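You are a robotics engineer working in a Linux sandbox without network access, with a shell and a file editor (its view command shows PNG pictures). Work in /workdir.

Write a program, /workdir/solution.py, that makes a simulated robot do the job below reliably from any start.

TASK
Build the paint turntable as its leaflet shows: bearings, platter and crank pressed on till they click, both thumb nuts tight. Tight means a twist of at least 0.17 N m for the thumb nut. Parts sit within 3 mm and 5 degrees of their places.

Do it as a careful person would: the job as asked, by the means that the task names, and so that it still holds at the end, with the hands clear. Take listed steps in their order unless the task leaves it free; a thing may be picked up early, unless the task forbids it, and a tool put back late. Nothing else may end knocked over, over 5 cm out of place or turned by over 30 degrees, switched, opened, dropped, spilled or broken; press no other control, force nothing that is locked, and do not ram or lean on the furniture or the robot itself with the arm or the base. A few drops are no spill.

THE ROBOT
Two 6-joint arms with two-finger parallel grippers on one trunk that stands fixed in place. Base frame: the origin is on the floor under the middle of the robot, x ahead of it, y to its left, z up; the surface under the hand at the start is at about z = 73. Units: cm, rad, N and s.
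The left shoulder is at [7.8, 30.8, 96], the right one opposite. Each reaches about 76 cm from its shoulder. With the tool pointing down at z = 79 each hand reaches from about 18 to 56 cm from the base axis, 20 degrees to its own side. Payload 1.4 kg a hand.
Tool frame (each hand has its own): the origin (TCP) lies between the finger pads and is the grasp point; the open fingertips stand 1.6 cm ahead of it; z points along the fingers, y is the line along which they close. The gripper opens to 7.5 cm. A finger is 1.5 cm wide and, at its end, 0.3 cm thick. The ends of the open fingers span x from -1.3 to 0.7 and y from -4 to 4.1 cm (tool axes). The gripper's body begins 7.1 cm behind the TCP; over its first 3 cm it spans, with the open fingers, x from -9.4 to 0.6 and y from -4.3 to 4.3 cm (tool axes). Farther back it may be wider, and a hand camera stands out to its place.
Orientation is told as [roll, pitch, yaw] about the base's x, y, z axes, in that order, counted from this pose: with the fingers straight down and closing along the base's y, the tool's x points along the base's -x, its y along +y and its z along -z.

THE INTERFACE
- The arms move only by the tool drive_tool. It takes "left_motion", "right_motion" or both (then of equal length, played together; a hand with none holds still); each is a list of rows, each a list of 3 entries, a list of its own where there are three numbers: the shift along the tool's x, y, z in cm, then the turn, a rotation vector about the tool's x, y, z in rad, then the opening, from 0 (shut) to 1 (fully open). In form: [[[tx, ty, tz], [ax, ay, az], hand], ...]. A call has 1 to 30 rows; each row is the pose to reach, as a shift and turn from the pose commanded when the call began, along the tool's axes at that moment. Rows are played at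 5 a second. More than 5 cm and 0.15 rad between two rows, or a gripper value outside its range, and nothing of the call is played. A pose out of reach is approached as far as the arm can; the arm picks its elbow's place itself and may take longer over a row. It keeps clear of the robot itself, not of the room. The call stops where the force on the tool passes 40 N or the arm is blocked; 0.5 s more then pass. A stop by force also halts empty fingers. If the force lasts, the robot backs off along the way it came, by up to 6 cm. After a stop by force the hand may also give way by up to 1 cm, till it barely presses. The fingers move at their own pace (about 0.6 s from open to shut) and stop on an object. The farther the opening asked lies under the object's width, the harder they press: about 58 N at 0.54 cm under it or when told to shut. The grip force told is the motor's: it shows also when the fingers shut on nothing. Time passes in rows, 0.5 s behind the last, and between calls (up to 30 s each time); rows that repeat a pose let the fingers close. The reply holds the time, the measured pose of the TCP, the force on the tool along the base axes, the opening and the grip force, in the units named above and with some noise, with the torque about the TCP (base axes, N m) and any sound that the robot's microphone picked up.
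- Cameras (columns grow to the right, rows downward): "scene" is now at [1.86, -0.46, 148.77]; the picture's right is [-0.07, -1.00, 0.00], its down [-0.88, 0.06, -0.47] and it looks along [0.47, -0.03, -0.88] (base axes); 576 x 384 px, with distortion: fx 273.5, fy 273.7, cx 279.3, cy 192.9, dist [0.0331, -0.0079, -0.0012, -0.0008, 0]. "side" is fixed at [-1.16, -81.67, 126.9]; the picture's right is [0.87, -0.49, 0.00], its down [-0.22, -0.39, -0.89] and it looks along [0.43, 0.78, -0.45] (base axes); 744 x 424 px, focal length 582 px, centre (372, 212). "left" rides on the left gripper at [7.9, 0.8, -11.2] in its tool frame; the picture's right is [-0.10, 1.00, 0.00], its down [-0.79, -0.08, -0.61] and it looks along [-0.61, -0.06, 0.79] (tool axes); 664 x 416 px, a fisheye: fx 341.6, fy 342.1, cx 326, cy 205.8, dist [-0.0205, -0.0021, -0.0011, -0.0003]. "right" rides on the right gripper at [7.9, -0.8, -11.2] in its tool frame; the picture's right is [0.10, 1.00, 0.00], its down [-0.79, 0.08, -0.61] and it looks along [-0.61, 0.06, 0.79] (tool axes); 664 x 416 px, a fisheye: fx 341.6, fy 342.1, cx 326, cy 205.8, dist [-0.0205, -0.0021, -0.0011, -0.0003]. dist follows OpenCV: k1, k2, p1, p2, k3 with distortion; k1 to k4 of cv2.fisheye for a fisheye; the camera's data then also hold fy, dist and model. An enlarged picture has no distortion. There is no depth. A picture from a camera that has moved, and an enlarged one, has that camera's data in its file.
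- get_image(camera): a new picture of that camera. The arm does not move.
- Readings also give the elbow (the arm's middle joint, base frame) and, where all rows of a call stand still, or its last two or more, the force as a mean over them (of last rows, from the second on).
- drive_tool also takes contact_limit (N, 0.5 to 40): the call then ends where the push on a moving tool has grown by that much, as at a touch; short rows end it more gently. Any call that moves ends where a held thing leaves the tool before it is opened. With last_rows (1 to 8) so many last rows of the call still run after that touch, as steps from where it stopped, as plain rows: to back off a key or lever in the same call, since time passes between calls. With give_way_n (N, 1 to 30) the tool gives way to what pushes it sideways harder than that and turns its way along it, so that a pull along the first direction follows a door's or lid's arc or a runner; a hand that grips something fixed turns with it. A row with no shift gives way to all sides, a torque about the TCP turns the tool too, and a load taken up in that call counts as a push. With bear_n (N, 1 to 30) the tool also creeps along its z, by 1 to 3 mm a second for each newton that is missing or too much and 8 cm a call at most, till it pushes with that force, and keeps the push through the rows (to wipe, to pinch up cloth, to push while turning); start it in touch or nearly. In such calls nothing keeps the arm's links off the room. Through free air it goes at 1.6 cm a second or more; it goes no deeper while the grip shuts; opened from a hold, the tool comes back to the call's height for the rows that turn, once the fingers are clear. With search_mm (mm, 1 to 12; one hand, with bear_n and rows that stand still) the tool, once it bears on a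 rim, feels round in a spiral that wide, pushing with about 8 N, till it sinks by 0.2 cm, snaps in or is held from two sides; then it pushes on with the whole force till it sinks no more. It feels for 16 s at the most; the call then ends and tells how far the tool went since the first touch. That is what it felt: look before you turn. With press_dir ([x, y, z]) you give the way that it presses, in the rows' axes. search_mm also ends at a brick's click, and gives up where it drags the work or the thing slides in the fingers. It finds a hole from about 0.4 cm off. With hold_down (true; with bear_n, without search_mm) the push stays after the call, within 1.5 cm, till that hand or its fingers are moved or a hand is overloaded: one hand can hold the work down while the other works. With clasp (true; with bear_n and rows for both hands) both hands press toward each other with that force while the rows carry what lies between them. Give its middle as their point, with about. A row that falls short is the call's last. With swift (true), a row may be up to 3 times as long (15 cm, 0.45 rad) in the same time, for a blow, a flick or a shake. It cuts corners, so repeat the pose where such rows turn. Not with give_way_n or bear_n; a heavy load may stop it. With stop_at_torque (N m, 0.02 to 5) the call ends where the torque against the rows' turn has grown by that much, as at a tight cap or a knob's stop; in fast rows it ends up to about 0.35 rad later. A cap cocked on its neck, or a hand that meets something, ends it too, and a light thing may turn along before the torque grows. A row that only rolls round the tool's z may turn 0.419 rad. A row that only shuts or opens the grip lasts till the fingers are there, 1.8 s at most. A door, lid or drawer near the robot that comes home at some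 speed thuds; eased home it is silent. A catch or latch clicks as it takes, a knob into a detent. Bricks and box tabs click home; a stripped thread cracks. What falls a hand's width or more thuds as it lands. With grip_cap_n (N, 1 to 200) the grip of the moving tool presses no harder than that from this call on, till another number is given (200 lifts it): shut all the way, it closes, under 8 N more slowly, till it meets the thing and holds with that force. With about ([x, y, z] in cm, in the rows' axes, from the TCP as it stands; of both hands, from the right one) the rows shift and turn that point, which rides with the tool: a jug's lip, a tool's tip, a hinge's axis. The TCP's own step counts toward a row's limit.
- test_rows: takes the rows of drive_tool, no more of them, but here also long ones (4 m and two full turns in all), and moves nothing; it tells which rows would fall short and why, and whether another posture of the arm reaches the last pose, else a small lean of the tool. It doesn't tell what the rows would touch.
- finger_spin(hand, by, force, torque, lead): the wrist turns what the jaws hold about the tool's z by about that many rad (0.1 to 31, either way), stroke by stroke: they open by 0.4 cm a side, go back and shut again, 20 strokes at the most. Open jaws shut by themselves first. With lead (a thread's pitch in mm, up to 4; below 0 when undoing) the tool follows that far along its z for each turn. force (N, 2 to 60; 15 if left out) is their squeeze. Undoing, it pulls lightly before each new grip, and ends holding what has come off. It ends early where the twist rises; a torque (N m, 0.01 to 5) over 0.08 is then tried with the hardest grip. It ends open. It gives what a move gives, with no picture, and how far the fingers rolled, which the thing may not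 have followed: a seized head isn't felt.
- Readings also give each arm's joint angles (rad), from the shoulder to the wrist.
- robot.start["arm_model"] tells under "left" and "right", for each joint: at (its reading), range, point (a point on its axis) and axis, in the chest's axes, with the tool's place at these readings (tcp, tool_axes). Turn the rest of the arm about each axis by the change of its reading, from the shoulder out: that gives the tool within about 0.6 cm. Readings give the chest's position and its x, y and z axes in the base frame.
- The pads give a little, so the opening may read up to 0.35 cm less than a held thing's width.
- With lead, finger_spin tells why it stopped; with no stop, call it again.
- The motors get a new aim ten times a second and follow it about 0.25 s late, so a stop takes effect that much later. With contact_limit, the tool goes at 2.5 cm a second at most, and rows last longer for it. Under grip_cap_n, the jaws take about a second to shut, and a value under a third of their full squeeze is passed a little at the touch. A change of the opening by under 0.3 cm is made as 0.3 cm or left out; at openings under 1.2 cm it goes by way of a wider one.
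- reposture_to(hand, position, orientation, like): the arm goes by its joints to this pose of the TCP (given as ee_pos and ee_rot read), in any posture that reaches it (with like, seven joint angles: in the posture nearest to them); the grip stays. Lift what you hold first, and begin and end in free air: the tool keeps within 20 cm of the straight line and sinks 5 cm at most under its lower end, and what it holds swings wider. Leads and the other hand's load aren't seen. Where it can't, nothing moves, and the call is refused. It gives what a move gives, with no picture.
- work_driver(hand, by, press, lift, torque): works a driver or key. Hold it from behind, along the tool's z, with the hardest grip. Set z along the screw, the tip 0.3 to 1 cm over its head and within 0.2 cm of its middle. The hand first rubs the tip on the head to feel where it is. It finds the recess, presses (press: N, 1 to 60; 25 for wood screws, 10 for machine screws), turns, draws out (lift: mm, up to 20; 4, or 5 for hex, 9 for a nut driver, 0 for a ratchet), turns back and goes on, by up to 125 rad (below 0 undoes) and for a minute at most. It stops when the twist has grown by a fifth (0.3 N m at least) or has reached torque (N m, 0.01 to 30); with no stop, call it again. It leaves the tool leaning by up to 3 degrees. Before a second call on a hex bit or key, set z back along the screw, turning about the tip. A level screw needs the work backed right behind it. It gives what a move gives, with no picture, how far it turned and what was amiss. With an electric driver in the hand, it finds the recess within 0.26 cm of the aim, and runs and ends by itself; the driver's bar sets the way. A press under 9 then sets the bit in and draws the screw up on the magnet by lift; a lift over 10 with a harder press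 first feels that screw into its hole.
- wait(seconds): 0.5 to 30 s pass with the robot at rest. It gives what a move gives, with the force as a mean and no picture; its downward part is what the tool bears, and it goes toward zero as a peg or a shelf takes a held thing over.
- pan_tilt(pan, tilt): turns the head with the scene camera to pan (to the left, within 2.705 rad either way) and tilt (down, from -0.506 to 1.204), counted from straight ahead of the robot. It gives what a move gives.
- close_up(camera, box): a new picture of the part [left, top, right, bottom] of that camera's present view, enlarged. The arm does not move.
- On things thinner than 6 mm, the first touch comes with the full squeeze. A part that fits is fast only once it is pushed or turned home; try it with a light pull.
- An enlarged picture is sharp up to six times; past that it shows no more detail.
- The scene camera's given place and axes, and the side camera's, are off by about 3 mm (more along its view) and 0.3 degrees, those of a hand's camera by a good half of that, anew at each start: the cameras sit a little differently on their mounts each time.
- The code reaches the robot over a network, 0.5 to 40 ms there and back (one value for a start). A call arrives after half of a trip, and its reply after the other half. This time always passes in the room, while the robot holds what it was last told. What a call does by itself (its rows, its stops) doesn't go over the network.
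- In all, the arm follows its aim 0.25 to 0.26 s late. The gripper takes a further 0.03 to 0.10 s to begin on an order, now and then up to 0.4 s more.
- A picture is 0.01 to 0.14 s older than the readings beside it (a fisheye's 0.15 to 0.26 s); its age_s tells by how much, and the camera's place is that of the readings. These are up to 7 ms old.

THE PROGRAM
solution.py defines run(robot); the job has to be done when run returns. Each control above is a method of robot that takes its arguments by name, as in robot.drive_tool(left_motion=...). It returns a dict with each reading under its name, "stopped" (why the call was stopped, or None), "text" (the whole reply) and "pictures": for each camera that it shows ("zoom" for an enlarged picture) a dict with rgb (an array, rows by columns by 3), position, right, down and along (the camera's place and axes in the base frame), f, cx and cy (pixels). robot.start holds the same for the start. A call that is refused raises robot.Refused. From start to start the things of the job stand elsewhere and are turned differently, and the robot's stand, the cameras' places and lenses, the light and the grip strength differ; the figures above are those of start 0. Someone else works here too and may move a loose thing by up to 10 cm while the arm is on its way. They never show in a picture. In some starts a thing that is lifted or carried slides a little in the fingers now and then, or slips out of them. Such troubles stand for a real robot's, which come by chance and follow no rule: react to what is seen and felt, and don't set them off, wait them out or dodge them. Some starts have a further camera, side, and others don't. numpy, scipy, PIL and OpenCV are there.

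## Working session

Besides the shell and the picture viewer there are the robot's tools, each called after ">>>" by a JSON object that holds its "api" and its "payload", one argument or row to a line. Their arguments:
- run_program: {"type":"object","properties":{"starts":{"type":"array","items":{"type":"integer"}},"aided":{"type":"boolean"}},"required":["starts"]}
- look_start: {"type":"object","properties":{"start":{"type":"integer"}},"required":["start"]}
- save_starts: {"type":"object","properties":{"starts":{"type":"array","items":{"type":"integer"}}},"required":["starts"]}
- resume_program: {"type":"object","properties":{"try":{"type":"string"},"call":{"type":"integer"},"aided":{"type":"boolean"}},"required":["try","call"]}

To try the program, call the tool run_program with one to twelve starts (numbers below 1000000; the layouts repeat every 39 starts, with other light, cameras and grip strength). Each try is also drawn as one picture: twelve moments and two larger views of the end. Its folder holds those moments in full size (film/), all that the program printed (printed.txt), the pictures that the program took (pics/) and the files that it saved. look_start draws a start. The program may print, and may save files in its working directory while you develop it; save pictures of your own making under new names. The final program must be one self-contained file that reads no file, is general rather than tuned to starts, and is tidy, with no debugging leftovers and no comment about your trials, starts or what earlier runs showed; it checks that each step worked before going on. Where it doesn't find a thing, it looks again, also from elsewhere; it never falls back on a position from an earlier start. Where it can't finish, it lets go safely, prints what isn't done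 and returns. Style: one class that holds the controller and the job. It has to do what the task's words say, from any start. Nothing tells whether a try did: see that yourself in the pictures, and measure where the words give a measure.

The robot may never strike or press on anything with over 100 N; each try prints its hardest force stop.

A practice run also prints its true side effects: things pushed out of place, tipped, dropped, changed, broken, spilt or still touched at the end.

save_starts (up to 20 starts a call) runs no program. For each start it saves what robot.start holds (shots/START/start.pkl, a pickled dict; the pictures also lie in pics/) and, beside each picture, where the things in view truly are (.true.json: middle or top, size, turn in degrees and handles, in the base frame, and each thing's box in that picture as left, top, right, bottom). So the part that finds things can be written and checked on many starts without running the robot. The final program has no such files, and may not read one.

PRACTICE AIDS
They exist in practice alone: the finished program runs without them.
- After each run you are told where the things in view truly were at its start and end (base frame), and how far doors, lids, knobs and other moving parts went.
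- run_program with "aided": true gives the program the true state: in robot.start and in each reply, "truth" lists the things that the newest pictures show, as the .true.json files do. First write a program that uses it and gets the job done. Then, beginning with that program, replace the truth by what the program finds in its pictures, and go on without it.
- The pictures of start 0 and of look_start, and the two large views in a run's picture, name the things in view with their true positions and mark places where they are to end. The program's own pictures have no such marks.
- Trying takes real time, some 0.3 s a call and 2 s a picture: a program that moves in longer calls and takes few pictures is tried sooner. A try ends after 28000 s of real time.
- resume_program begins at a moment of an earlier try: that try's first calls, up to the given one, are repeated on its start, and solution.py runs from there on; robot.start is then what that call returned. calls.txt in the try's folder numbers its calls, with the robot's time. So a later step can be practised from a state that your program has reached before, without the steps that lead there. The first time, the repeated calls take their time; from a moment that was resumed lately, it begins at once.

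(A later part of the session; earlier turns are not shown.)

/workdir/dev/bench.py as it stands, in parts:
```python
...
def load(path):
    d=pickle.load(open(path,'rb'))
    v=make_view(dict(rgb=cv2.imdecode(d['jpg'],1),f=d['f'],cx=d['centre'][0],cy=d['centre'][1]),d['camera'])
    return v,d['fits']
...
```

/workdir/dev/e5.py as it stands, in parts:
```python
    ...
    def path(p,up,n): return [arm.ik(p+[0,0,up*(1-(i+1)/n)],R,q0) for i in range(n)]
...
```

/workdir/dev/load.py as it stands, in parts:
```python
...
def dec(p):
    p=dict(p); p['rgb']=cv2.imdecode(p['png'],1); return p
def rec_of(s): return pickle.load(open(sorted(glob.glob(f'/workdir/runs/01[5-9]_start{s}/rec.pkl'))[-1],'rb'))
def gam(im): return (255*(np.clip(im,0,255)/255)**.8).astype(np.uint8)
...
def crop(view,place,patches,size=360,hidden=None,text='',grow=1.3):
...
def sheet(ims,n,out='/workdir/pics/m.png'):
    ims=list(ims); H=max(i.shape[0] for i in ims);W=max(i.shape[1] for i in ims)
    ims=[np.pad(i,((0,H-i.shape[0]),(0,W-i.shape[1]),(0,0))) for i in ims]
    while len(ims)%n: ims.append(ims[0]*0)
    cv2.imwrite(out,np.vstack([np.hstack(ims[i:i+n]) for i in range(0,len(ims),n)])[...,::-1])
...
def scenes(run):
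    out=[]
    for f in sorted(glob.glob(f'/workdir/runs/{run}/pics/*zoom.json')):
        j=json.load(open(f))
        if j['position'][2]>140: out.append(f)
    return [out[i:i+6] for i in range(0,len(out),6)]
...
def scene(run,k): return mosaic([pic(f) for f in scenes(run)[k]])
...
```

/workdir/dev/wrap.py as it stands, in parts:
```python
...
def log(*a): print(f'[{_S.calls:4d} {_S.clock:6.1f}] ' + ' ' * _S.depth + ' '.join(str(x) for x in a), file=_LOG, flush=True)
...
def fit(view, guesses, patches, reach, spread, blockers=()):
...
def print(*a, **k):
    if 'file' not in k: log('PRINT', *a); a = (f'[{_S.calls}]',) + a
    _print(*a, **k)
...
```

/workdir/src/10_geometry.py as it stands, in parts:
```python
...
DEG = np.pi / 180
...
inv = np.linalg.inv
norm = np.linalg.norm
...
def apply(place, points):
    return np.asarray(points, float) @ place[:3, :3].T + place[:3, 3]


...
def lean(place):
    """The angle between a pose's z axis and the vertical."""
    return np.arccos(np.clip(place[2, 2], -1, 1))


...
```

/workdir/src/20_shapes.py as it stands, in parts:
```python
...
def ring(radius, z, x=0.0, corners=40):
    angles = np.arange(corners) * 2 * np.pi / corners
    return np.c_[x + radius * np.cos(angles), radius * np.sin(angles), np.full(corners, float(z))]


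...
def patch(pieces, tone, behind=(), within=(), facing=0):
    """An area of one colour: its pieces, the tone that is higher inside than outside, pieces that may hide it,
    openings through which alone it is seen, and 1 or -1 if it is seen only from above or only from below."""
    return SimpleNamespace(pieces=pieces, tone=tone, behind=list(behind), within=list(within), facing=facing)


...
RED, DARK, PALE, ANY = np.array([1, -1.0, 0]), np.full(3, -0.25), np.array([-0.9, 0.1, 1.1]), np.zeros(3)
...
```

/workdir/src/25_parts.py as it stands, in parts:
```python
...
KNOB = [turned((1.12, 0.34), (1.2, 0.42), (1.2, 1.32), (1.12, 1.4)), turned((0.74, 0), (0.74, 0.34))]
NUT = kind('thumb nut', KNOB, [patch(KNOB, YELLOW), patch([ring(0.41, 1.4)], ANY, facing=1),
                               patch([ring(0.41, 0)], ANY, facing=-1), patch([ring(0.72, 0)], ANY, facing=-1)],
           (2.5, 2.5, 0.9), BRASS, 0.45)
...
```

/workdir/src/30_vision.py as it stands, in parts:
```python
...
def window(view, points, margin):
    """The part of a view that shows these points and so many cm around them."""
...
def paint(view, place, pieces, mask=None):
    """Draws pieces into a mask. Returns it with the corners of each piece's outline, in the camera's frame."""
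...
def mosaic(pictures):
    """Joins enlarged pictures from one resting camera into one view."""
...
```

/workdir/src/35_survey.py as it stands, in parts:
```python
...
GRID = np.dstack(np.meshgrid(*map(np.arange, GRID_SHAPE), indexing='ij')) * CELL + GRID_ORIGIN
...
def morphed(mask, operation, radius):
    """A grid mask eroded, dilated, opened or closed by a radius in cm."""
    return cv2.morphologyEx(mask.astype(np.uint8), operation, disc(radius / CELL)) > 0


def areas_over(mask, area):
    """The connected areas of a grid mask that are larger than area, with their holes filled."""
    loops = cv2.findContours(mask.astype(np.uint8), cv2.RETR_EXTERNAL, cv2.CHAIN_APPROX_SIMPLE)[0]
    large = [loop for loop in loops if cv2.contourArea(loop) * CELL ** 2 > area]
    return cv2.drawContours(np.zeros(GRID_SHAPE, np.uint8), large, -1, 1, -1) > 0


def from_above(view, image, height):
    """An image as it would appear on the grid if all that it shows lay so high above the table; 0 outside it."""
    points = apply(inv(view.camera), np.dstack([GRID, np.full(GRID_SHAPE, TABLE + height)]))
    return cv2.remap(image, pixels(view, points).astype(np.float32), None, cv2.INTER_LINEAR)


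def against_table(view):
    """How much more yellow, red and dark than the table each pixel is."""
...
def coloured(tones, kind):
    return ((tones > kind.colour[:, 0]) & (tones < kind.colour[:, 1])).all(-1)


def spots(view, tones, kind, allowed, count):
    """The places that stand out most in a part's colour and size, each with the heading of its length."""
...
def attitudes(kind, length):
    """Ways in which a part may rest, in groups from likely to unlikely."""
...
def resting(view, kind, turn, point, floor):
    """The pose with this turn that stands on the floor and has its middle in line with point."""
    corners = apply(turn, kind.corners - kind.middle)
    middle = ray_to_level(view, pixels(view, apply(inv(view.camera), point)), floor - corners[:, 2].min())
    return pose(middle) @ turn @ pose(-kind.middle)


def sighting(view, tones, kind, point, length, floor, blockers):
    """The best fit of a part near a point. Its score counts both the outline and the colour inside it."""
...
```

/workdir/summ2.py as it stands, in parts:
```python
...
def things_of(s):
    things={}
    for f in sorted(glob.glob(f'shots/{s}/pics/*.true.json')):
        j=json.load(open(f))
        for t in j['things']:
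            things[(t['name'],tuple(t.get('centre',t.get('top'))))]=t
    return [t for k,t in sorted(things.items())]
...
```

```bash
cd /workdir && cp -r src dev/src_ctx8 && cat dev/load.py dev/wrap.py dev/x8.py dev/t35.py dev/t38.py dev/t39.py
```

```text
import glob,pickle,time,sys,os
for _f in sorted(glob.glob('/workdir/src/*.py')): exec(compile(open(_f).read(),_f,'exec')) if os.path.basename(_f)<'50' else None
exec(compile(''.join(open(_f).read() for _f in sorted(glob.glob('/workdir/src/[5-9]*.py'))),'cls','exec'))
sys.path.insert(0,'/workdir')
from summ2 import things_of
np.set_printoptions(precision=2,suppress=True,linewidth=170)
def dec(p):
    p=dict(p); p['rgb']=cv2.imdecode(p['png'],1); return p
def rec_of(s): return pickle.load(open(sorted(glob.glob(f'/workdir/runs/01[5-9]_start{s}/rec.pkl'))[-1],'rb'))
def gam(im): return (255*(np.clip(im,0,255)/255)**.8).astype(np.uint8)
def dots(im,u,col=(255,0,255),r=10):
    for p in u:
        if np.abs(p).max()<5000: cv2.circle(im,tuple(np.round(p*16).astype(int)),r,col,-1,cv2.LINE_AA,4)
    return im
def crop(view,place,patches,size=360,hidden=None,text='',grow=1.3):
    u=pixels(view,outline(view,place,patches)[0])
    if len(u)==0: u=np.array([[0,0],view.image.shape[1::-1]])
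    c=(u.min(0)+u.max(0))/2; s=(u.max(0)-u.min(0)).max()*grow+10; sc=size/s
    M=np.array([[sc,0,size/2-c[0]*sc],[0,sc,size/2-c[1]*sc]])
    im=cv2.warpAffine(gam(view.image),M,(size,size),flags=cv2.INTER_CUBIC)
    u=pixels(view,outline(view,place,patches,hidden)[0]); dots(im,u*sc+M[:,2],r=8)
    for i,t in enumerate(text.split('\n')): cv2.putText(im,t,(3,13+14*i),0,.42,(0,0,0),3);cv2.putText(im,t,(3,13+14*i),0,.42,(255,255,0),1)
    return im
def sheet(ims,n,out='/workdir/pics/m.png'):
    ims=list(ims); H=max(i.shape[0] for i in ims);W=max(i.shape[1] for i in ims)
    ims=[np.pad(i,((0,H-i.shape[0]),(0,W-i.shape[1]),(0,0))) for i in ims]
    while len(ims)%n: ims.append(ims[0]*0)
    cv2.imwrite(out,np.vstack([np.hstack(ims[i:i+n]) for i in range(0,len(ims),n)])[...,::-1])
import json
def scenes(run):
    out=[]
    for f in sorted(glob.glob(f'/workdir/runs/{run}/pics/*zoom.json')):
        j=json.load(open(f))
        if j['position'][2]>140: out.append(f)
    return [out[i:i+6] for i in range(0,len(out),6)]
def pic(f): return dict(json.load(open(f)),rgb=cv2.imread(f[:-4]+'png')[...,::-1])
def scene(run,k): return mosaic([pic(f) for f in scenes(run)[k]])
def around(v,p,r=6,size=360):
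    u=pixels(v,apply(inv(v.camera),p)); s=size/2/(r*v.f/norm(v.camera[:3,3]-p))
    return cv2.warpAffine(gam(v.image),np.array([[s,0,size/2-u[0]*s],[0,s,size/2-u[1]*s]]),(size,size),flags=cv2.INTER_CUBIC)
class _U(pickle.Unpickler):
    def persistent_load(s,n): return {k.name:k for k in KIT}[n]
def builder(path):
    b=Builder.__new__(Builder); vars(b).update(_U(open('/workdir/runs/'+path+'.pkl','rb')).load())
    for a in b.arms: a.stops=getattr(a,'stops',a.limits)
    return b


# ======================= dev wrapper =======================
import pickle, os, sys, time, traceback, functools
np.set_printoptions(precision=2, suppress=True, linewidth=200)
_LOG = open('log.txt', 'w'); _S = SimpleNamespace(calls=0, clock=0, depth=0, b=None, pic=0, view=None, truth=None)
def log(*a): print(f'[{_S.calls:4d} {_S.clock:6.1f}] ' + ' ' * _S.depth + ' '.join(str(x) for x in a), file=_LOG, flush=True)
class _Robot:
    def __init__(s, r): s.r = r; s.start = r.start; s.Refused = r.Refused
    def __getattr__(s, n):
        f = getattr(s.r, n)
        def g(**k):
            _S.calls += 1; rep = f(**k); _S.clock = rep.get('clock', _S.clock)
            if rep.get('truth'): _S.truth = rep['truth']
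            if n != 'close_up':
                extra = [l for l in rep['text'].split('\n') if l.strip() and not l.startswith(('left_', 'right_', 'clock', 'chest', 'head', 'stops so far', 'right joints allow', 'left joints allow'))]
                if rep.get('stopped') or extra or n not in ('drive_tool', 'wait'): log('  >', n, rep.get('stopped'), ' / '.join(extra)[:400])
            return rep
        return g
def _gam(im): return (255 * (np.clip(im, 0, 255) / 255) ** .8).astype(np.uint8)
_fit = fit
def fit(view, guesses, patches, reach, spread, blockers=()):
    m = _fit(view, guesses, patches, reach, spread, blockers)
    if hasattr(view, 'n'):
        d = twist(inv(guesses[0]) @ m.place)
        log(f'fit pic{view.n} score {m.score:.2f} n {m.count} d(mm) {d[:3]*10} (deg) {d[3:]/DEG} at {m.place[:3,3]} lean {lean(m.place)/DEG:.1f}')
        mask = np.zeros(view.image.shape[:2], np.uint8)
        for pl, pc in blockers: paint(view, pl, pc, mask)
        for p in pixels(view, outline(view, m.place, patches, mask)[0]):
            cv2.circle(view.drawn, tuple(np.round(p * 16).astype(int)), 10, (255, 0, 255), -1, cv2.LINE_AA, 4)
        cv2.imwrite(f'v{view.n:03d}.jpg', view.drawn[..., ::-1])
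        view.fits.append(dict(guesses=guesses, reach=reach, spread=spread, blockers=blockers, patches=patches, place=m.place, score=m.score))
        pickle.dump(dict(jpg=view.jpg, camera=view.camera, f=view.f, centre=view.centre, fits=view.fits), open(f'v{view.n:03d}.pkl', 'wb'))
    return m
_look = Builder.look
def _look2(self, arm, point, radius):
    raw = {}; cu = self.robot.close_up
    class R:
        def close_up(s, **k): r = cu(**k); raw['p'] = r['pictures']['zoom']; return r
        def wait(s, **k): return keep.wait(**k)
    keep = self.robot; self.robot = R()
    try: v = _look(self, arm, point, radius)
    finally: self.robot = keep
    v.n = _S.calls; v.drawn = _gam(v.image); v.fits = []; v.jpg = cv2.imencode('.jpg', raw['p']['rgb'], [1, 97])[1]
    cv2.imwrite(f'v{v.n:03d}.jpg', v.drawn[..., ::-1])
    return v
Builder.look = _look2
def _short(x):
    if isinstance(x, SimpleNamespace) and hasattr(x, 'width') and hasattr(x, 'cost'): return '%s %s c%.1f w%.1f o%.1f tilt%.0f at %s lean %.0f' % (x.arm.name, x.part.kind.name, x.cost, x.width, x.opening, np.arccos(-x.tool[2, 2]) / DEG, x.part.place[:3, 3], lean(x.part.place) / DEG)
    if isinstance(x, SimpleNamespace) and hasattr(x, 'holds'): return '%s c%.1f n%d tilt%.0f' % (x.arm.name, x.cost, len(x.holds), np.arccos(-x.holds[0][2, 2]) / DEG)
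    if isinstance(x, SimpleNamespace): return getattr(x, 'name', None) or getattr(getattr(x, 'kind', None), 'name', None) or 'ns'
    if callable(x): return 'f'
    if isinstance(x, np.ndarray): return str(x[:3, 3]) if x.shape == (4, 4) else str(x) if x.size < 8 else 'arr'
    if isinstance(x, (list, tuple)): return '[' + ','.join(_short(y) for y in x[:3]) + ']'
    return f'{x:.2f}' if isinstance(x, float) else str(x)[:30]
def _trace(name):
    f = getattr(Builder, name)
    def g(self, *a, **k):
        head = name + '(' + ', '.join(_short(x) for x in a if name not in ('observe', 'sink', 'push', 'push_home') or not isinstance(x, np.ndarray)) + ')'; leaf = name in LEAF; c0 = _S.calls
        if not leaf: log(head)
        _S.depth += 1
        try: r = f(self, *a, **k)
        except Exception as e:
            log('!!', name, type(e).__name__, e) if not getattr(e, 'told', 0) else None; e.told = 1; raise
        finally: _S.depth -= 1
        tail = ''
        if a and hasattr(a[0], 'read'):
            arm = a[0]; t = self.tool_of(arm)
            tail = (f"tcp {t[:3,3]} " if name in ('glide', 'travel', 'wiggle', 'anchor', 'lower') else '') + f"w {arm.width} F {self.reply[arm.name+'_wrist_force']}"
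            if name == 'close_in': tail += f' d(mm) {(apply(t,PAD)-a[1])*10}'
            if name == 'twist_on': tail += f' tip {apply(t, [0, 0, 1.6]) - a[1]}'
            if name == 'glide': e = twist(inv(a[1]) @ t); tail += f' err(mm) {(t-a[1])[:3,3]*10} deg {e[3:]/DEG}'
            if name == 'nudge': tail += f' pulses {_S.calls-c0} d(mm) {(apply(t,a[1])-a[2])*10} brk {arm.breakaway[3:]/DEG}'
            if name == 'travel': tail += f' q {arm.read/DEG} miss {(arm.read-a[1])/DEG}'
            if name == 'calibrate': tail = f'offset {arm.offset/DEG} mount {arm.mount[:3,3]} origin {arm.origin} base {self.base.place[:3,3]} {heading(self.base.place)/DEG:.1f} fr {arm.friction/DEG} sag {arm.sag/DEG}'
            if arm.held and self.base and name in ('lower', 'line_up', 'observe', 'sink', 'push'):
                base = r[0] if name in ('line_up', 'observe') else getattr(_S, 'base', self.base.place); _S.base = base
                l = inv(base) @ t @ arm.grip; tail += f' part {l[:3,3]} lean {lean(l)/DEG:.1f} hd {heading(l)/DEG:.1f}'
        if name == 'inspect': tail = f'seat {a[1].part.seat[2,3]:.2f} base {r[:3,3]} {heading(r)/DEG:.1f} w {a[0].width}'; r0, r = r, None
        if name in ('survey', 'collect'): tail = 'missing ' + ','.join(k.name for k in self.missing()) + (f' base {self.base.place[:3,3]} {heading(self.base.place)/DEG:.1f}' if name == 'survey' else '')
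        if name == 'carry_out': checkpoint(self)
        if leaf or name in TAIL: log(head if leaf else '=' + name, '' if r is None or name in ('observe', 'line_up') else '-> ' + _short(r), tail)
        return r0 if name == 'inspect' else r
    setattr(Builder, name, g)
LEAF = {'glide', 'nudge', 'travel', 'lower', 'push', 'sink', 'observe', 'plan_strokes', 'twist_on', 'wiggle', 'inspect', 'plan_put_down', 'anchor'}
TAIL = {'calibrate', 'survey', 'collect', 'close_in'}
QUIET = set('take_readings tool_of speeds_of play paced follow path_through obstacles heights pushing look assembly set_base check_hold look_at_work see_grip see_base see_part rise scene_view loose fitted relax settle parked park hover own_fingers missing view_from_above nearly_seated seating_costs plan put_down_poses stroke persist build prepare see_seat'.split())
_print = print
def print(*a, **k):
    if 'file' not in k: log('PRINT', *a); a = (f'[{_S.calls}]',) + a
    _print(*a, **k)
for _n in list(vars(Builder)):
    if not _n.startswith('_') and _n not in QUIET and callable(getattr(Builder, _n)): _trace(_n)
_KINDS = {k.name: k for k in KIT}
class _P(pickle.Pickler):
    def persistent_id(s, o): return o.name if any(o is k for k in KIT) else None
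class _U(pickle.Unpickler):
    def persistent_load(s, n): return _KINDS[n]
def checkpoint(b):
    d = {k: v for k, v in vars(b).items() if k != 'robot'}
    d['lenses'] = {n: dict(p, rgb=np.zeros(p['rgb'].shape[:2] + (0,), np.uint8)) for n, p in d['lenses'].items()}
    _P(open(f'ck{_S.calls:04d}.pkl', 'wb')).dump(d); log('CHECKPOINT', _S.calls)
def restore(robot, path):
    b = Builder.__new__(Builder); vars(b).update(_U(open(path, 'rb')).load()); b.robot = _Robot(robot); _S.calls = int(path[-8:-4]); return b
def truth(b, name, arm=None):
    r = b.robot.get_image(camera=(arm or b.arms[0]).name)
    for t in r.get('truth') or []:
        if name in t['name']: log('TRUTH', {k: v for k, v in t.items() if k not in ('box', 'size')})
def where(b, arm, base, tag=''):
    t = b.tool_of(arm); l = inv(base) @ t
    log(tag, 'tip', apply(l, [0, 0, 1.6]), 'lean', round(180 - lean(l) / DEG, 1), 'F', b.reply[arm.name + '_wrist_force'], 'T', b.reply[arm.name + '_wrist_torque'], 'w', arm.width, 'aim-read', (arm.aim - arm.read) / DEG)
def side(b, point, r=4.0, cam='side'):
    p = b.lenses[cam]; c = apply(inv(camera_of(p)), point); u = np.array([p['cx'], p['cy']]) + p['f'] * c[:2] / c[2]; h = r * p['f'] / c[2]
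    z = b.robot.close_up(camera=cam, box=[int(u[0] - 1.5 * h), int(u[1] - h), int(u[0] + 1.5 * h), int(u[1] + h)])['pictures']['zoom']
    cv2.imwrite(f's{_S.calls:03d}.jpg', _gam(z['rgb'])[..., ::-1])
def check(b, arm, base, step):
    v = b.look_at_work(arm); keep = arm.grip.copy(), b.base.place.copy()
    b.see_grip(arm, v, 0.2); base = b.see_base(arm, v, base, 0.4, [0.1, 0.1, 0.1, 0.005, 0.005, 0.005])
    l = inv(base) @ b.tool_of(arm) @ arm.grip; d = l[:3, 3] - [step.seat[0, 3], 0, 0]; ray = (inv(base) @ v.camera)[:3, 3] - l[:3, 3]; ray /= norm(ray)
    log('CHECK', step.kind.name, 'off(mm)', d * 10, 'lean', round(lean(l) / DEG, 1), 'hd', round(heading(l) / DEG, 1), 'ray', ray, 'F', b.reply[arm.name + '_wrist_force'])
    return base
def tour(b, arm, targets, radius=9, dist=19, poses=((0, 0), (-0.9, 0.2), (0.9, 0.2), (0, 0.5), (-1.6, 0), (1.6, 0))):
    """views for measuring: pickles (jpg, camera, f, centre, tool, width)"""
    out = []; ob = b.obstacles(); ray = np.array([-np.sin(0.3), 0, np.cos(0.3)])
    for c in targets:
        br = np.arctan2(*(c - arm.points[0])[1::-1])
        for sw, tilt in poses:
            for d in (dist, dist + 3, dist + 6, dist + 10):
                t = tool_pose(c, br + sw, tilt) @ pose(-arm.mount[:3, 3] - d * ray); q, room = solve_joints(arm, t, offset=arm.offset); di, h = gaps(ob, t[None], hand_points(7.5))
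                if room[0] > .08 and di.min() > 1.5 and h.min() > 4 and platform_gaps(arm, q, hand_points(7.5))[0] > 0.2:
                    b.travel(arm, q[0], 7.5); v = b.look(arm, c, radius)
                    out.append(dict(jpg=v.jpg, camera=v.camera, f=v.f, centre=v.centre, tool=b.tool_of(arm), width=arm.width, target=c)); break
    pickle.dump(dict(views=out, base=b.base.place, parts=[(p.kind.name, p.place, p.seat) for p in b.parts]), open('tour.pkl', 'wb'))
# full job, or the drop experiment on the starts named in DROPS
DROPS = {6: 'nut2 sleeve1 green1 cover0 bearing1 blue1 crank0 nut1', 8: 'platter2 yellow1 nut1 green2 sleeve1 cover0 crank0 bearing1',
         9: 'blue2 sleeve1 nut2 platter1 yellow2 cover0 crank1 nut0', 11: 'cover1 nut2 green1 platter2 bearing1 sleeve0 blue0 crank2'}
def which(robot):
    for s in DROPS:
        st = pickle.load(open(f'/workdir/shots/{s}/start.pkl', 'rb'))
        if norm(np.array(st['left_ee_pos']) - robot.start['left_ee_pos']) + norm(np.array(st['right_ee_pos']) - robot.start['right_ee_pos']) < .3: return s
RNG = np.random.default_rng(1)
def release(b, arm, tilt, gap):
    part = arm.held; kind = part.kind; h = b.heights(); ob = widened(h)
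    room = cv2.distanceTransform((np.maximum(h, ~b.bare) == 0).astype(np.uint8), cv2.DIST_L2, 5) * CELL
    spots = GRID[::6, ::6][((room > 3.5) & (np.abs(GRID - [42, -5]) < [22, 40]).all(2))[::6, ::6]]
    tools, backs = [], []
    for sp in spots:
        br = np.arctan2(*(sp - arm.points[0, :2])[::-1])
        for d in (-.6, -.3, 0, .3, .6):
            t = tool_pose((*sp, 0), br + d, tilt) @ pose(-PAD); t[2, 3] += TABLE + gap - apply(t @ arm.grip, kind.corners)[:, 2].min()
            tools.append(t); backs.append(tool_pose((*sp, TABLE + 1.3), br + d, -18 * DEG) @ pose(-PAD))
    tools = off_table(tools, 7)
    around = room[cell_of(carried(tools, apply(arm.grip, skin(kind.bulk, 1.5))))].min(1)
    c = rate(arm, tools, 7, ob)[0] + np.minimum(rate(arm, np.array(backs), 7, ob)[0], 20) + 10 * np.exp(-around / 2) + 3 * RNG.random(len(tools))
    t = tools[c.argmin()]; log('RELEASE cost', c.min())
    b.hover(arm, t, 3); b.glide(arm, t, 5); b.let_go(arm); b.relax(arm, 7, 2); b.rise(arm, speed=6); b.survey()
def tip_over(b, part):
    kind = part.kind; best = None
    if kind in (COVER, CRANK):
        groups = standing_grips(part) + lying_grips(part)
    else:
        radii = norm(kind.corners[:, :2], axis=1); mid = apply(part.place, (0, 0, kind.corners[radii > radii.max() - 0.02, 2].mean())); z = part.place[:3, 2]
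        heads = np.arange(24) * 15 * DEG if lean(part.place) < .5 else [np.arctan2(z[1], z[0]), np.arctan2(z[1], z[0]) + np.pi]
        tools = np.array([tool_pose(mid, hd, t * DEG) @ pose(.2 * UP - PAD) for hd in heads for t in (-26, -20, -14, -8)])
        groups = [(tools, 2 * radii.max(), opening_for(2 * radii.max()), 0)]
    for tools, w, o, _ in groups:
        tools = off_table(tools, o)
        after = np.arccos((tool_pose((0, 0, 0), 0, 57 * DEG) @ inv(tools) @ part.place)[:, 2, 2])
        for arm in b.arms:
            c = rate(arm, tools, o, b.obstacles(part))[0] - 15 * after
            if best is None or c.min() < best.c: best = SimpleNamespace(c=c.min(), cost=50, arm=arm, part=part, tool=tools[c.argmin()], width=w, opening=o)
    if np.isinf(best.c) or not b.pick(best): raise Setback('cannot tip')
    release(b, best.arm, 57 * DEG, .4)
def experiment(b, s):
    b.persist(b.prepare)
    for item in DROPS[s].split():
        step = [st for st in b.steps if item[:-1] in st.kind.name][0]; kind = step.kind; b.step = step; log('=========', item)
        def show(tag): log('STATE', item, tag, [(p.place[:3, 3], round(lean(p.place) / DEG), round(getattr(p, 'score', 0), 2)) for p in b.loose(kind)]); print(tag, item, [round(lean(p.place) / DEG) for p in b.loose(kind)])
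        try:
            plan = min((b.plan(p) for p in b.loose(kind)), key=lambda p: p.cost)
            if not b.pick(plan): raise Setback('replan')
            others = [p.place[:3, 3] for p in b.loose(kind) if p is not plan.part]
            if item[-1] == '0': release(b, plan.arm, upright_tilt(plan.arm.grip).clip(-.2, .6) + .25, 5)
            else:
                release(b, plan.arm, upright_tilt(plan.arm.grip).clip(-.4, .75), .1)
                for _ in range(int(item[-1])):
                    tip_over(b, max(b.loose(kind), key=lambda p: min([norm(p.place[:3, 3] - o) for o in others] + [99]))); show('tipped')
        except Exception as e: log('SETUP FAILED', repr(e)); b.persist(b.free_hands); b.survey(); others = []
        show('dropped')
        def recover():
            hide = [p for p in b.loose(kind) if any(norm(p.place[:3, 3] - o) < 1.5 for o in others)]
            loose = Builder.loose
            b.loose = lambda *k: [p for p in loose(b, *k) if not (k == (kind,) and any(norm(p.place[:3, 3] - o) < 1.5 for o in others))]
            try: arm = b.fetch(step)
            finally: del b.loose
            log('GOT', item, 'clarity', arm.clarity, 'tilt', upright_tilt(arm.grip) / DEG); b.put_down(arm); b.survey()
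        global HEAD_POSES
        HEAD_POSES = HEAD_POSES[:4]
        print('recovered' if b.persist(recover) else 'FAILED', item); b.persist(b.free_hands)
    b.park(b.arms)
def run(robot):
    t0 = time.time()
    try:
        b = Builder(_Robot(robot)); s = which(robot)
        experiment(b, s) if s else b.build()
    except Exception: log(traceback.format_exc()); raise
    finally: log('real', round(time.time() - t0), 'cpu', round(time.process_time()), 'rss', __import__('resource').getrusage(0).ru_maxrss // 1000)
# survey scores over all recorded first scenes
exec(open('/workdir/dev/load.py').read())
NAME={'base':'turntable base','cover':'clear cover','bearing':'ball bearing','sleeve':'spacer sleeve','platter':'white platter','crank':'red crank'}
S={}
jobs=[(s,lambda s=s:mosaic([dec(p) for p in rec_of(s)['tiles']])) for s in list(range(13))+[21]]+[(int(r.split('start')[1]),lambda r=r:scene(os.path.basename(r),0)) for r in sorted(glob.glob('/workdir/runs/'+sys.argv[1]))]
for s,get in jobs[int(sys.argv[2])::int(sys.argv[3])]:
    v=get(); t0=time.time(); c=against_table(v); T=things_of(s%39);  o=f'{s}:'
    found=find_kit(v,c,KIT,[],np.zeros(GRID_SHAPE),1.2)
    for m in found:
            k=m.kind;tt=[t for t in T if t['name']==NAME.get(k.name,k.name)]
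            p=apply(m.place,k.middle); t=min(tt,key=lambda t:norm(p[:2]-t['centre'][:2])); d=norm(p[:2]-t['centre'][:2])
            ok=d<1.3 and abs(lean(m.place)/DEG-t['tilt'])<8 and (k not in(BASE,COVER) or abs(wrap(heading(m.place)-t['yaw']*DEG))<.05)
            S.setdefault(k.name,[]).append(m.score)
            o+='' if ok and m.score>k.least+.05 else f' {k.name[:2]}{m.score*100:.0f}'+('' if ok else 'X' if d>3 else f"?({d:.1f},{lean(m.place)/DEG:.0f}/{t['tilt']},y{wrap(heading(m.place)-t['yaw']*DEG)/DEG:.0f})")
    print(o,len(found),f'{time.time()-t0:.0f}s',flush=True)
for k in S: print(k,np.percentile(S[k],[0,10,50]))
exec(open('/workdir/dev/load.py').read())
ims=[]
for run,p in (('039_start16',[62,-16,73.7]),('039_start34',[68,-28.3,73.7])):
    p=np.array(p)
    for k in (0,3):
        v=scene(run,k); t=against_table(v); ims.append(around(v,p,8,300))
        print(run,k,spots(v,t,NUT,np.abs(GRID-p[:2]).max(2)<3,1),sighting(v,t,NUT,p+[0,0,.2],0,73,[]).score)
        u=pixels(v,apply(inv(v.camera),p)).astype(int); print('  tones',t[u[1]-12:u[1]+12:6,u[0]+14].round(2).tolist())
ims+=[cv2.resize(cv2.imread('/workdir/runs/039_start37/v%d.jpg'%n)[...,::-1],(300,300)) for n in (968,971)]
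sheet(ims,3)
exec(open('/workdir/dev/load.py').read())
b=builder('039_start14/ck1023'); c=b.loose(CRANK)[0]
v=scene('039_start14',len(scenes('039_start14'))-6)
h=b.heights(c); im=cv2.applyColorMap(np.clip(h*25,0,255).astype(np.uint8),cv2.COLORMAP_JET)[...,::-1].copy()
p=b.plan(c); print(p.cost,p.tool)
for q in apply(p.tool,hand_points(p.opening)):
    if q[2]<84: r,cc=cell_of(q); im[r,cc]=255
r,cc=cell_of(c.place[:3,3]); im=cv2.resize(im[r-60:r+60,cc-60:cc+60][::-1,::-1],(500,500),interpolation=0)
sheet([around(v,c.place[:3,3],12,500),im,cv2.resize(cv2.imread('/workdir/runs/039_start14/v1030.jpg')[...,::-1],(500,500))],3)
```

```bash
cd /workdir && cat > dev/t40.py <<'EOF'
exec(open('/workdir/dev/load.py').read())
ims=[]
cases=[('039_start16',[62,-16,73.7]),('039_start34',[68,-28.3,73.7])]
for run,p in cases:
    p=np.array(p)
    for k in (0,2,3):
        v=scene(run,k); t=against_table(v); sp=spots(v,t,NUT,np.abs(GRID-p[:2]).max(2)<3,1)
        m=sighting(v,t,NUT,sp[0][0] if sp else p+[0,0,.2],0,73,[])
        inside=paint(v,m.place,NUT.patches[0].pieces)[0]
        print(run,k,sp,m.score,coloured(t[inside>0],NUT).mean(), lean(m.place)/DEG)
        ims.append(crop(v,m.place,NUT.patches,300,grow=2))
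for run,p in (('039_start16',[39.3,-39.1,73.7]),('039_start34',[39.8,-44,73.7])):
    p=np.array(p); v=scene(run,0); t=against_table(v); sp=spots(v,t,NUT,np.abs(GRID-p[:2]).max(2)<3,1)
    m=sighting(v,t,NUT,sp[0][0],0,73,[]); inside=paint(v,m.place,NUT.patches[0].pieces)[0]
    print(run,sp,m.score,coloured(t[inside>0],NUT).mean(), lean(m.place)/DEG); ims.append(crop(v,m.place,NUT.patches,300,grow=4))
sheet(ims,3)
EOF
python dev/t40.py
```

```text
039_start16 0 [(array([ 61.75, -16.  ,  73.9 ]), np.float64(0.0))] 0.2943759186420703 0.4375 0.04389414631990208
039_start16 2 [(array([ 61.5 , -15.75,  73.9 ]), np.float64(0.0))] 0.2825964449887784 0.4247191011235955 0.06740151568570515
039_start16 3 [(array([ 61.75, -16.  ,  73.9 ]), np.float64(0.0))] 0.29106793727124014 0.41002277904328016 0.06583764646699705
039_start34 0 [(array([ 68.  , -28.75,  73.9 ]), np.float64(0.0))] 0.30413450098793215 0.4213381555153707 0.07271328861093102
039_start34 2 [(array([ 68.  , -28.75,  73.9 ]), np.float64(0.0))] 0.30629262226611037 0.418212478920742 0.07033922055823
039_start34 3 [(array([ 67.75, -28.75,  73.9 ]), np.float64(0.0))] 0.2741988349192521 0.4026717557251908 0.10756576639626836
039_start16 [(array([ 39.5, -39. ,  73.9]), np.float64(0.0))] 0.3829960995929949 0.9982014388489209 0.03978050045773672
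039_start34 [(array([ 39.75, -44.5 ,  73.9 ]), np.float64(0.0))] 0.4716892723697213 0.9859550561797753 24.269548979632958
```

View /workdir/pics/m.png

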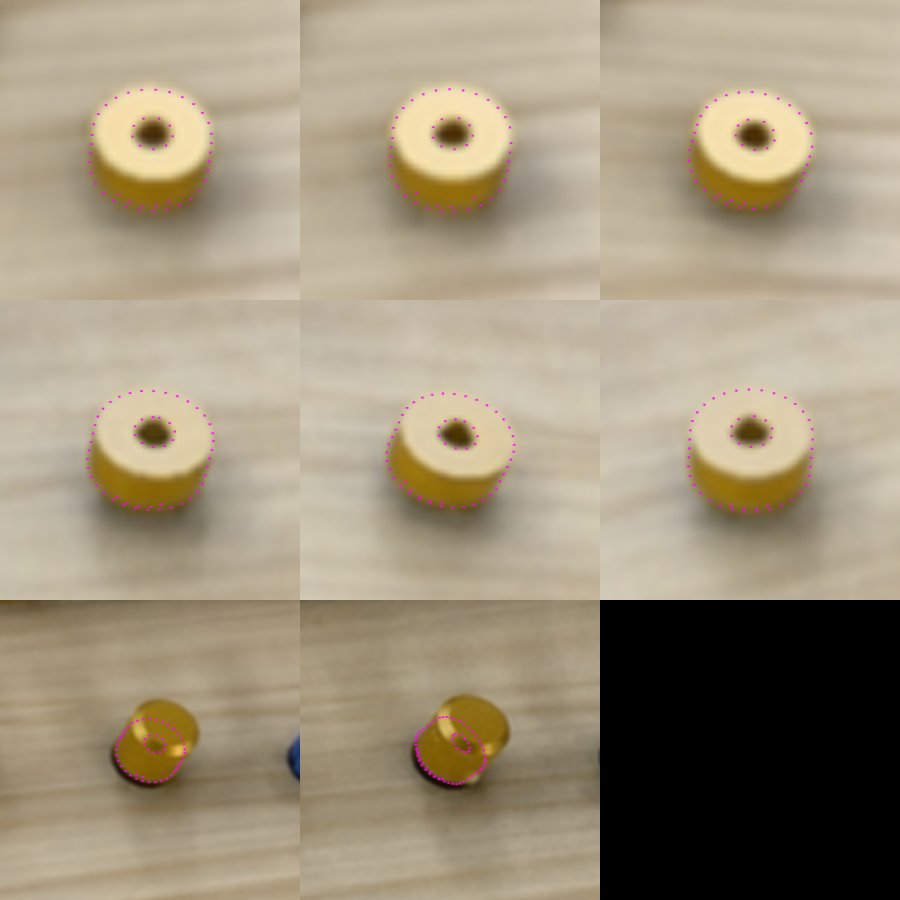

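```bash
cd /workdir && ls runs | tr '\n' ' ' && cat > dev/t41.py <<'EOF'
# nut candidates: true vs false scores under variants
exec(open('/workdir/dev/load.py').read())
jobs=[(s,lambda s=s:mosaic([dec(p) for p in rec_of(s)['tiles']])) for s in list(range(13))+[21]]+[(int(r.split('start')[1]),lambda r=r:scene(os.path.basename(r),0)) for r in sorted(glob.glob('/workdir/runs/03[5-9]_*'))]
out=[]
for s,get in jobs[int(sys.argv[1])::2]:
    v=get(); t=against_table(v); T=things_of(s%39)
    pale = morphed(from_above(v, t[..., 0], 0) < -0.15, cv2.MORPH_OPEN, 0.5)
    allowed = morphed(~areas_over(pale, 400), cv2.MORPH_DILATE, 1.5) & (np.abs(GRID - [46, -5]) < [31, 55]).all(2)
    for p,l in spots(v,t,NUT,allowed,9):
        near=min(T,key=lambda x:norm(p[:2]-x['centre'][:2])); d=norm(p[:2]-near['centre'][:2])
        if 'yellow' in near['name'] and d<4: continue
        w=window(v,p[None],5); u=(v.centre-w.centre).astype(int); tw=t[u[1]:u[1]+w.image.shape[0],u[0]:u[0]+w.image.shape[1]].copy(); w.image=w.image.copy()
        out.append((s,near['name'] if d<2.5 else 'none',p,w,tw))
pickle.dump(out,open(f'/workdir/dev/nutc{sys.argv[1]}.pkl','wb')); print(len(out))
EOF
(python dev/t41.py 0 & python dev/t41.py 1; wait)
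```

```text
001_start0 004_start0 005_start12 006_start12 006_start28 006_start31 007_start12 007_start31 008_start12 009_start12 009_start24 010_start0 011_start0 012_start0 013_start12 013_start31 014_start12 014_start24 014_start31 015_start1 015_start21 016_start0 016_start10 016_start11 016_start12 016_start2 016_start3 016_start4 016_start5 016_start6 016_start7 016_start8 016_start9 017_start12 018_start12 019_start12 020_start12 021_start12 022_start12 023_start12 024_start12 025_start12 026_start12 027_start12 028_start12 029_start12 030_start12 031_start12 032_start12 033_start12 034_start12 035_start12 035_start7 036_start0 036_start1 036_start2 036_start21 036_start26 036_start4 036_start5 037_start1 038_start1 038_start21 038_start26 038_start3 038_start35 038_start37 038_start5 039_start0 039_start10 039_start11 039_start14 039_start16 039_start3 039_start34 039_start37 039_start6 039_start8 039_start9 156
158
```

```bash
cd /workdir && cat > dev/t42.py <<'EOF'
exec(open('/workdir/dev/load.py').read())
C=pickle.load(open(f'/workdir/dev/nutc{sys.argv[1]}.pkl','rb'))
P0=NUT.patches
V={'old':P0,'rim':P0+[patch([ring(1.16,1.37)],ANY,facing=1)],
   'rimdark':[P0[0],patch([ring(0.36,1.38)],DARK,facing=1),P0[2],P0[3],patch([ring(1.16,1.37)],ANY,facing=1)],
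   'dark':[P0[0],patch([ring(0.36,1.38)],DARK,facing=1),P0[2],P0[3]]}
res=[]
for s,name,p,v,t in C:
    row={}
    for vn,P in V.items():
        rs=[]
        for turns in attitudes(NUT,0):
            g=[resting(v,NUT,turn,p,73) for turn in turns]; tip=.1 if len(turns)>2 else .02
            m=fit(v,g,P,1.2,[.8,.8,.8,tip,tip,.1])
            ins=paint(v,m.place,KNOB)[0]; cov=coloured(t[ins>0],NUT).sum()/(ins.sum()+20)
            eye=apply(inv(m.place),v.camera[:3,3]); z=1.4 if eye[2]>0 else 0
            h=paint(v,m.place,[ring(.27,z)])[0]; a=paint(v,m.place,[ring(.7 if z==0 else 1,z)])[0]&(1-paint(v,m.place,[ring(.5,z)])[0])
            dk=t[h>0,2].mean()-t[a>0,2].mean() if h.any() and a.any() else 0
            rs.append((m.score,cov,dk,abs(eye[2])/norm(eye)))
            if cov<.15: break
        row[vn]=rs
    res.append((s,name,p,row))
pickle.dump(res,open(f'/workdir/dev/nutr{sys.argv[1]}.pkl','wb'))
EOF
time (python dev/t42.py 0 & python dev/t42.py 1; wait)
cat > dev/t43.py <<'EOF'
import pickle,numpy as np
np.set_printoptions(precision=2,suppress=True,linewidth=170)
R=sum((pickle.load(open(f'/workdir/dev/nutr{k}.pkl','rb')) for k in (0,1)),[])
for vn in R[0][3]:
    tr=np.array([r[3][vn][0] for r in R if r[1]=='thumb nut'])
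    print(vn,'true',len(tr),'score',np.percentile(tr[:,0],[0,5,25,50]),'cov',np.percentile(tr[:,1],[0,5,25]),'dark',np.percentile(tr[:,2],[0,5,25,50]))
    fs=sorted(((a[0]*min(1,a[1]/.35),k,r[0],r[1],a) for r in R if r[1]!='thumb nut' for k,a in enumerate(r[3][vn])),reverse=True)[:9]
    for f in fs: print('   ',round(f[0],2),f[1:4],np.array(f[4]))
EOF
python dev/t43.py
```

```text
old true 84 score [0.5  0.59 0.61 0.63] cov [0.41 0.9  0.92] dark [0.54 0.6  0.73 0.86]
    0.47 (2, 34, 'none') [0.47 0.96 0.23 0.53]
    0.46 (2, 35, 'none') [0.46 0.92 0.06 0.41]
    0.46 (2, 21, 'none') [0.46 0.94 0.14 0.48]
    0.45 (2, 2, 'stop cap') [0.45 0.96 0.27 0.53]
    0.44 (2, 26, 'none') [0.44 0.96 0.14 0.57]
    0.44 (2, 26, 'none') [0.44 0.97 0.15 0.57]
    0.44 (2, 11, 'none') [ 0.44  0.97 -0.04  0.46]
    0.44 (2, 2, 'stop cap') [0.44 0.98 0.12 0.61]
    0.44 (2, 10, 'none') [0.44 0.97 0.09 0.4 ]
rim true 84 score [0.56 0.58 0.61 0.63] cov [0.4  0.9  0.92] dark [0.56 0.61 0.73 0.85]
    0.39 (0, 21, 'none') [0.39 0.69 0.61 0.74]
    0.39 (1, 21, 'none') [0.39 0.69 0.26 0.73]
    0.39 (2, 3, 'none') [0.39 0.88 0.14 0.08]
    0.39 (0, 2, 'none') [0.39 0.69 0.68 0.74]
    0.38 (1, 5, 'none') [0.38 0.71 0.3  0.69]
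    0.38 (1, 5, 'none') [0.38 0.71 0.3  0.69]
    0.38 (0, 5, 'none') [0.38 0.73 0.62 0.7 ]
    0.38 (1, 5, 'none') [0.38 0.73 0.18 0.69]
    0.38 (1, 2, 'none') [0.38 0.7  0.35 0.73]
rimdark true 84 score [0.58 0.61 0.63 0.65] cov [0.4  0.9  0.92] dark [0.56 0.62 0.75 0.85]
    0.39 (1, 21, 'none') [0.39 0.69 0.26 0.73]
    0.39 (0, 21, 'none') [0.39 0.68 0.63 0.74]
    0.39 (2, 3, 'none') [0.39 0.88 0.14 0.08]
    0.38 (1, 5, 'none') [0.38 0.71 0.3  0.69]
    0.38 (1, 5, 'none') [0.38 0.71 0.3  0.69]
    0.38 (0, 21, 'none') [0.38 0.69 0.68 0.74]
    0.38 (0, 2, 'none') [0.38 0.68 0.68 0.74]
    0.38 (0, 21, 'none') [0.38 0.69 0.61 0.74]
    0.38 (0, 5, 'none') [0.38 0.71 0.63 0.7 ]
dark true 84 score [0.52 0.62 0.65 0.67] cov [0.41 0.9  0.92] dark [0.56 0.62 0.76 0.85]
    0.5 (2, 21, 'none') [0.5  0.95 0.25 0.52]
    0.49 (2, 21, 'none') [0.49 0.95 0.25 0.52]
    0.49 (2, 21, 'none') [0.49 0.95 0.25 0.53]
    0.47 (2, 16, 'none') [0.47 0.95 0.26 0.52]
    0.47 (2, 34, 'none') [0.47 0.96 0.22 0.54]
    0.45 (2, 4, 'none') [0.45 0.96 0.23 0.52]
    0.44 (2, 12, 'none') [0.44 0.97 0.23 0.57]
    0.44 (2, 1, 'none') [0.44 0.97 0.18 0.64]
    0.44 (2, 2, 'stop cap') [0.44 0.96 0.25 0.54]
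real	1m30.732s
user	2m57.712s
sys	0m0.396s
```

```bash
cd /workdir && cat sub.py && cat dev/t22.py && for s in 6 8 11 9; do echo == $s; grep -n "STATE cover\|STATE bearing\|=========" runs/039_start$s/log.txt | cut -c1-170; done
```

```text
def sub(p,a,b):
    import glob
    p=glob.glob(f'/workdir/src/{p}*')[0] if p[0].isdigit() else '/workdir/'+p
    s=open(p).read(); assert a in s,(p,a); open(p,'w').write(s.replace(a,b))
def cut(p,a,b,new):
    """replace from marker a up to (not including) marker b"""
    import glob
    p=glob.glob(f'/workdir/src/{p}*')[0] if p[0].isdigit() else '/workdir/'+p
    s=open(p).read(); i=s.index(a); j=s.index(b,i+1) if b else len(s); open(p,'w').write(s[:i]+new+s[j:])
exec(open('/workdir/dev/bench.py').read())
name=sys.argv[1]; ims=[]
R=[]
t0=time.time()
for tag,v,f,k,n in cases(sys.argv[2],[name],int(sys.argv[3])):
    m=refit(v,f,k); pat=k.patches if k else f['patches']
    d=norm(apply(m.place,k.middle if k else [0,0,0])-apply(f['place'],k.middle if k else [0,0,0]))
    R.append((m.score,f['score'],d,crop(v,m.place,pat,300,text=f"{tag} r{f['reach']}\n{f['score']:.2f}->{m.score:.2f} lean {lean(m.place)/DEG:.1f} d{d*10:.1f}")))
a=np.array([r[:3] for r in R]); print(name,len(R),'new',np.percentile(a[:,0],[0,2,10,50,90]),'old',np.percentile(a[:,1],[0,2,10,50,90]),'d mm',10*np.percentile(a[:,2],[50,90,98,100]),'t',(time.time()-t0)/len(R))
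R.sort(key=lambda r:r[0]); Q=sorted(R[10:],key=lambda r:-r[2])
sheet([r[3] for r in R[:10]+Q[:5]],5)
== 6
31:[  39   59.4] ========= nut2
171:[ 206  280.0] ========= sleeve1
277:[ 324  460.0] ========= green1
438:[ 467  681.0] ========= cover0
462:[ 498  718.8] STATE cover0 dropped []
941:[ 923 1357.6] ========= bearing1
988:[ 975 1434.5] STATE bearing1 tipped [(array([ 21.48, -16.84,  73.  ]), 0, 0.59), (array([37.96,  1.24, 73.  ]), 0, 0.69)]
990:[ 975 1434.5] STATE bearing1 dropped [(array([ 21.48, -16.84,  73.  ]), 0, 0.59), (array([37.96,  1.24, 73.  ]), 0, 0.69)]
1518:[1382 2045.0] ========= blue1
1630:[1502 2237.2] ========= crank0
1741:[1645 2440.5] ========= nut1
== 8
31:[  41   63.3] ========= platter2
131:[ 148  221.5] ========= yellow1
709:[ 455  779.3] ========= nut1
818:[ 596  977.6] ========= green2
975:[ 764 1263.6] ========= sleeve1
1076:[ 871 1428.1] ========= cover0
1099:[ 897 1469.5] STATE cover0 dropped []
1794:[1312 2196.3] ========= crank0
2542:[1749 2986.4] ========= bearing1
2588:[1805 3075.2] STATE bearing1 tipped [(array([32.05, -1.14, 73.  ]), 0, 0.63), (array([37.87, -0.36, 73.  ]), 0, 0.66)]
2590:[1805 3075.2] STATE bearing1 dropped [(array([32.05, -1.14, 73.  ]), 0, 0.63), (array([37.87, -0.36, 73.  ]), 0, 0.66)]
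== 11
31:[  39   59.0] ========= cover1
60:[  71   94.7] STATE cover1 dropped []
539:[ 496  731.4] ========= nut2
654:[ 614  893.2] ========= green1
780:[ 746 1098.3] ========= platter2
883:[ 860 1267.5] ========= bearing1
932:[ 918 1345.8] STATE bearing1 dropped [(array([ 23.11, -10.16,  73.  ]), 0, 0.69), (array([27.76, -4.7 , 73.  ]), 0, 0.68), (array([46.25, -7.69, 73.  ]), 0, 0.63)]
961:[ 945 1386.8] ========= sleeve0
1042:[1028 1510.3] ========= blue0
1103:[1093 1598.3] ========= crank2
== 9
31:[  39   60.8] ========= blue2
453:[ 520  800.1] ========= sleeve1
555:[ 632  972.1] ========= nut2
691:[ 801 1216.3] ========= platter1
769:[ 883 1340.8] ========= yellow2
869:[ 984 1489.6] ========= cover0
891:[1009 1527.7] STATE cover0 dropped []
929:[1038 1571.5] ========= crank1
1103:[1188 1833.9] ========= nut0
```

```bash
cd /workdir && cat > dev/t44.py <<'EOF'
exec(open('/workdir/dev/load.py').read())
import re
def scene_at(run,call):
    sc=scenes(run); ns=[int(os.path.basename(s[0]).split('_')[0]) for s in sc]; return ns
if __name__=='__main__':
    for s in (6,8,11,9):
        run=f'039_start{s}'; L=[l for l in open(f'/workdir/runs/{run}/log.txt') if '=survey' in l]
        print(s,len(L),len(scenes(run)),[ (k,l.split('missing')[1].split(' base')[0]) for k,l in enumerate(L) if ('cover' in l or 'bearing' in l)][:40:4])
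EOF
python dev/t44.py
```

```text
6 61 61 [(14, ' bearing'), (19, ' cover,green gear'), (23, ' cover,green gear'), (27, ' cover,green gear'), (31, ' cover,green gear'), (35, ' cover,green gear,bearing'), (39, ' cover,green gear,bearing'), (43, ' cover,green gear,bearing'), (47, ' cover,green gear,bearing'), (51, ' cover,green gear,bearing')]
8 79 79 [(30, ' cover,yellow gear'), (34, ' cover,yellow gear'), (38, ' cover,yellow gear'), (42, ' cover,yellow gear'), (46, ' cover,yellow gear,crank'), (50, ' cover,yellow gear,crank'), (54, ' cover,yellow gear,crank'), (58, ' cover,yellow gear,crank'), (62, ' cover,yellow gear,crank'), (66, ' cover,yellow gear,crank,bearing')]
11 44 44 [(1, ' cover'), (5, ' cover'), (9, ' cover'), (13, ' cover'), (17, ' cover'), (21, ' cover'), (25, ' cover'), (29, ' cover'), (33, ' cover'), (37, ' cover')]
9 44 44 [(34, ' cover')]
```

```bash
cd /workdir && cat > dev/t44.py <<'EOF'
exec(open('/workdir/dev/load.py').read())
ims=[]
for s,k in ((6,19),(8,30),(11,1),(9,34)):
    v=scene(f'039_start{s}',k); ims.append(cv2.resize(gam(v.image),(800,380),interpolation=cv2.INTER_AREA)); print(v.image.shape)
sheet(ims,2)
EOF
python dev/t44.py; for s in 6 8 11 9; do grep -h "RELEASE" -A3 runs/039_start$s/log.txt | grep -c glide; done; sed -n 452,463p runs/039_start6/log.txt | cut -c1-170;  sed -n 1090,1099p runs/039_start8/log.txt | cut -c1-170; sed -n 50,60p runs/039_start11/log.txt | cut -c1-170
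```

```text
(745, 1603, 3)
(745, 1601, 3)
(745, 1601, 3)
(745, 1601, 3)
13
15
15
15
[ 485  707.1] travel(right, [-0.17  0.09  2.25  0.55  1.51 -0.23], None)  tcp [ 33.19 -34.62  85.2 ] w 3.13 F [5.2, -0.2, -0.3] q [-10.06   5.21 128.82  31.52  86.59 -13.
[ 486  709.0] glide(right, [ 33.31 -34.53  82.29], 5)  tcp [ 33.18 -34.51  82.18] w 3.13 F [0.3, -0.7, 2.8] err(mm) [-1.22  0.21 -1.1 ] deg [-0.01  0.45 -0.36]
[ 486  709.0] let_go(right)
[ 490  714.3] glide(right, [ 33.22 -34.54  87.69], 6)  tcp [ 33.07 -34.52  87.8 ] w 7.04 F [-1.1, 0.3, -4.1] err(mm) [-1.55  0.29  1.1 ] deg [ 0.11  0.01 -0.  ]
[ 490  714.3] survey()
[ 491  717.6]  travel(right, [-1.35  0.05  1.8   1.15  1.57  0.  ])  tcp [ 11.64 -56.14  96.81] w 7.04 F [0.2, 5.0, -3.7] q [-77.44   3.22 103.21  66.05  90.13   0.14] mi
[ 492  718.8]    > pan_tilt None 
[ 498  718.8]  collect(ns, arr)
[ 498  718.8]  =collect  missing cover,green gear
[ 498  718.8] =survey  missing cover,green gear base [ 35.23 -17.98  74.6 ] -97.0
[ 498  718.8] STATE cover0 dropped []
[ 498  718.8] PRINT dropped cover0 []
[ 885 1460.0] glide(right, [ 34.66 -40.48  82.32], 5)  tcp [ 34.48 -40.37  82.21] w 3.12 F [0.7, -0.6, 2.7] err(mm) [-1.8   1.17 -1.17] deg [-0.13  0.41  0.06]
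[ 885 1460.0] let_go(right)
[ 889 1465.3] glide(right, [ 34.53 -40.42  87.73], 6)  tcp [ 34.58 -40.42  87.89] w 7.03 F [-0.7, -0.6, -4.0] err(mm) [ 0.57 -0.07  1.65] deg [ 0.13 -0.35  0.05]
[ 889 1465.3] survey()
[ 890 1468.5]  travel(right, [-1.35  0.05  1.8   1.15  1.57  0.  ])  tcp [ 11.24 -57.74  97.58] w 7.03 F [0.3, 2.5, -3.4] q [-77.43   2.04 102.74  66.04  89.86  -0.14] mi
[ 891 1469.5]    > pan_tilt None 
[ 897 1469.5]  collect(ns, arr)
[ 897 1469.5]  =collect  missing cover,yellow gear
[ 897 1469.5] =survey  missing cover,yellow gear base [ 43.6  -19.06  74.6 ] -90.5
[ 897 1469.5] STATE cover0 dropped []
[  64   88.3]  collect(ns, arr)
[  64   88.3]  =collect  missing cover
[  64   88.3] =survey  missing cover base [ 38.15 -18.76  74.6 ] -89.7
[  64   88.3] SETUP FAILED ValueError('max() iterable argument is empty')
[  64   88.3] free_hands()
[  64   88.3] survey()
[  65   94.7]    > pan_tilt None 
[  71   94.7]  collect(ns, arr)
[  71   94.7]  =collect  missing cover
[  71   94.7] =survey  missing cover base [ 38.15 -18.76  74.6 ] -89.7
[  71   94.7] STATE cover1 dropped []
```

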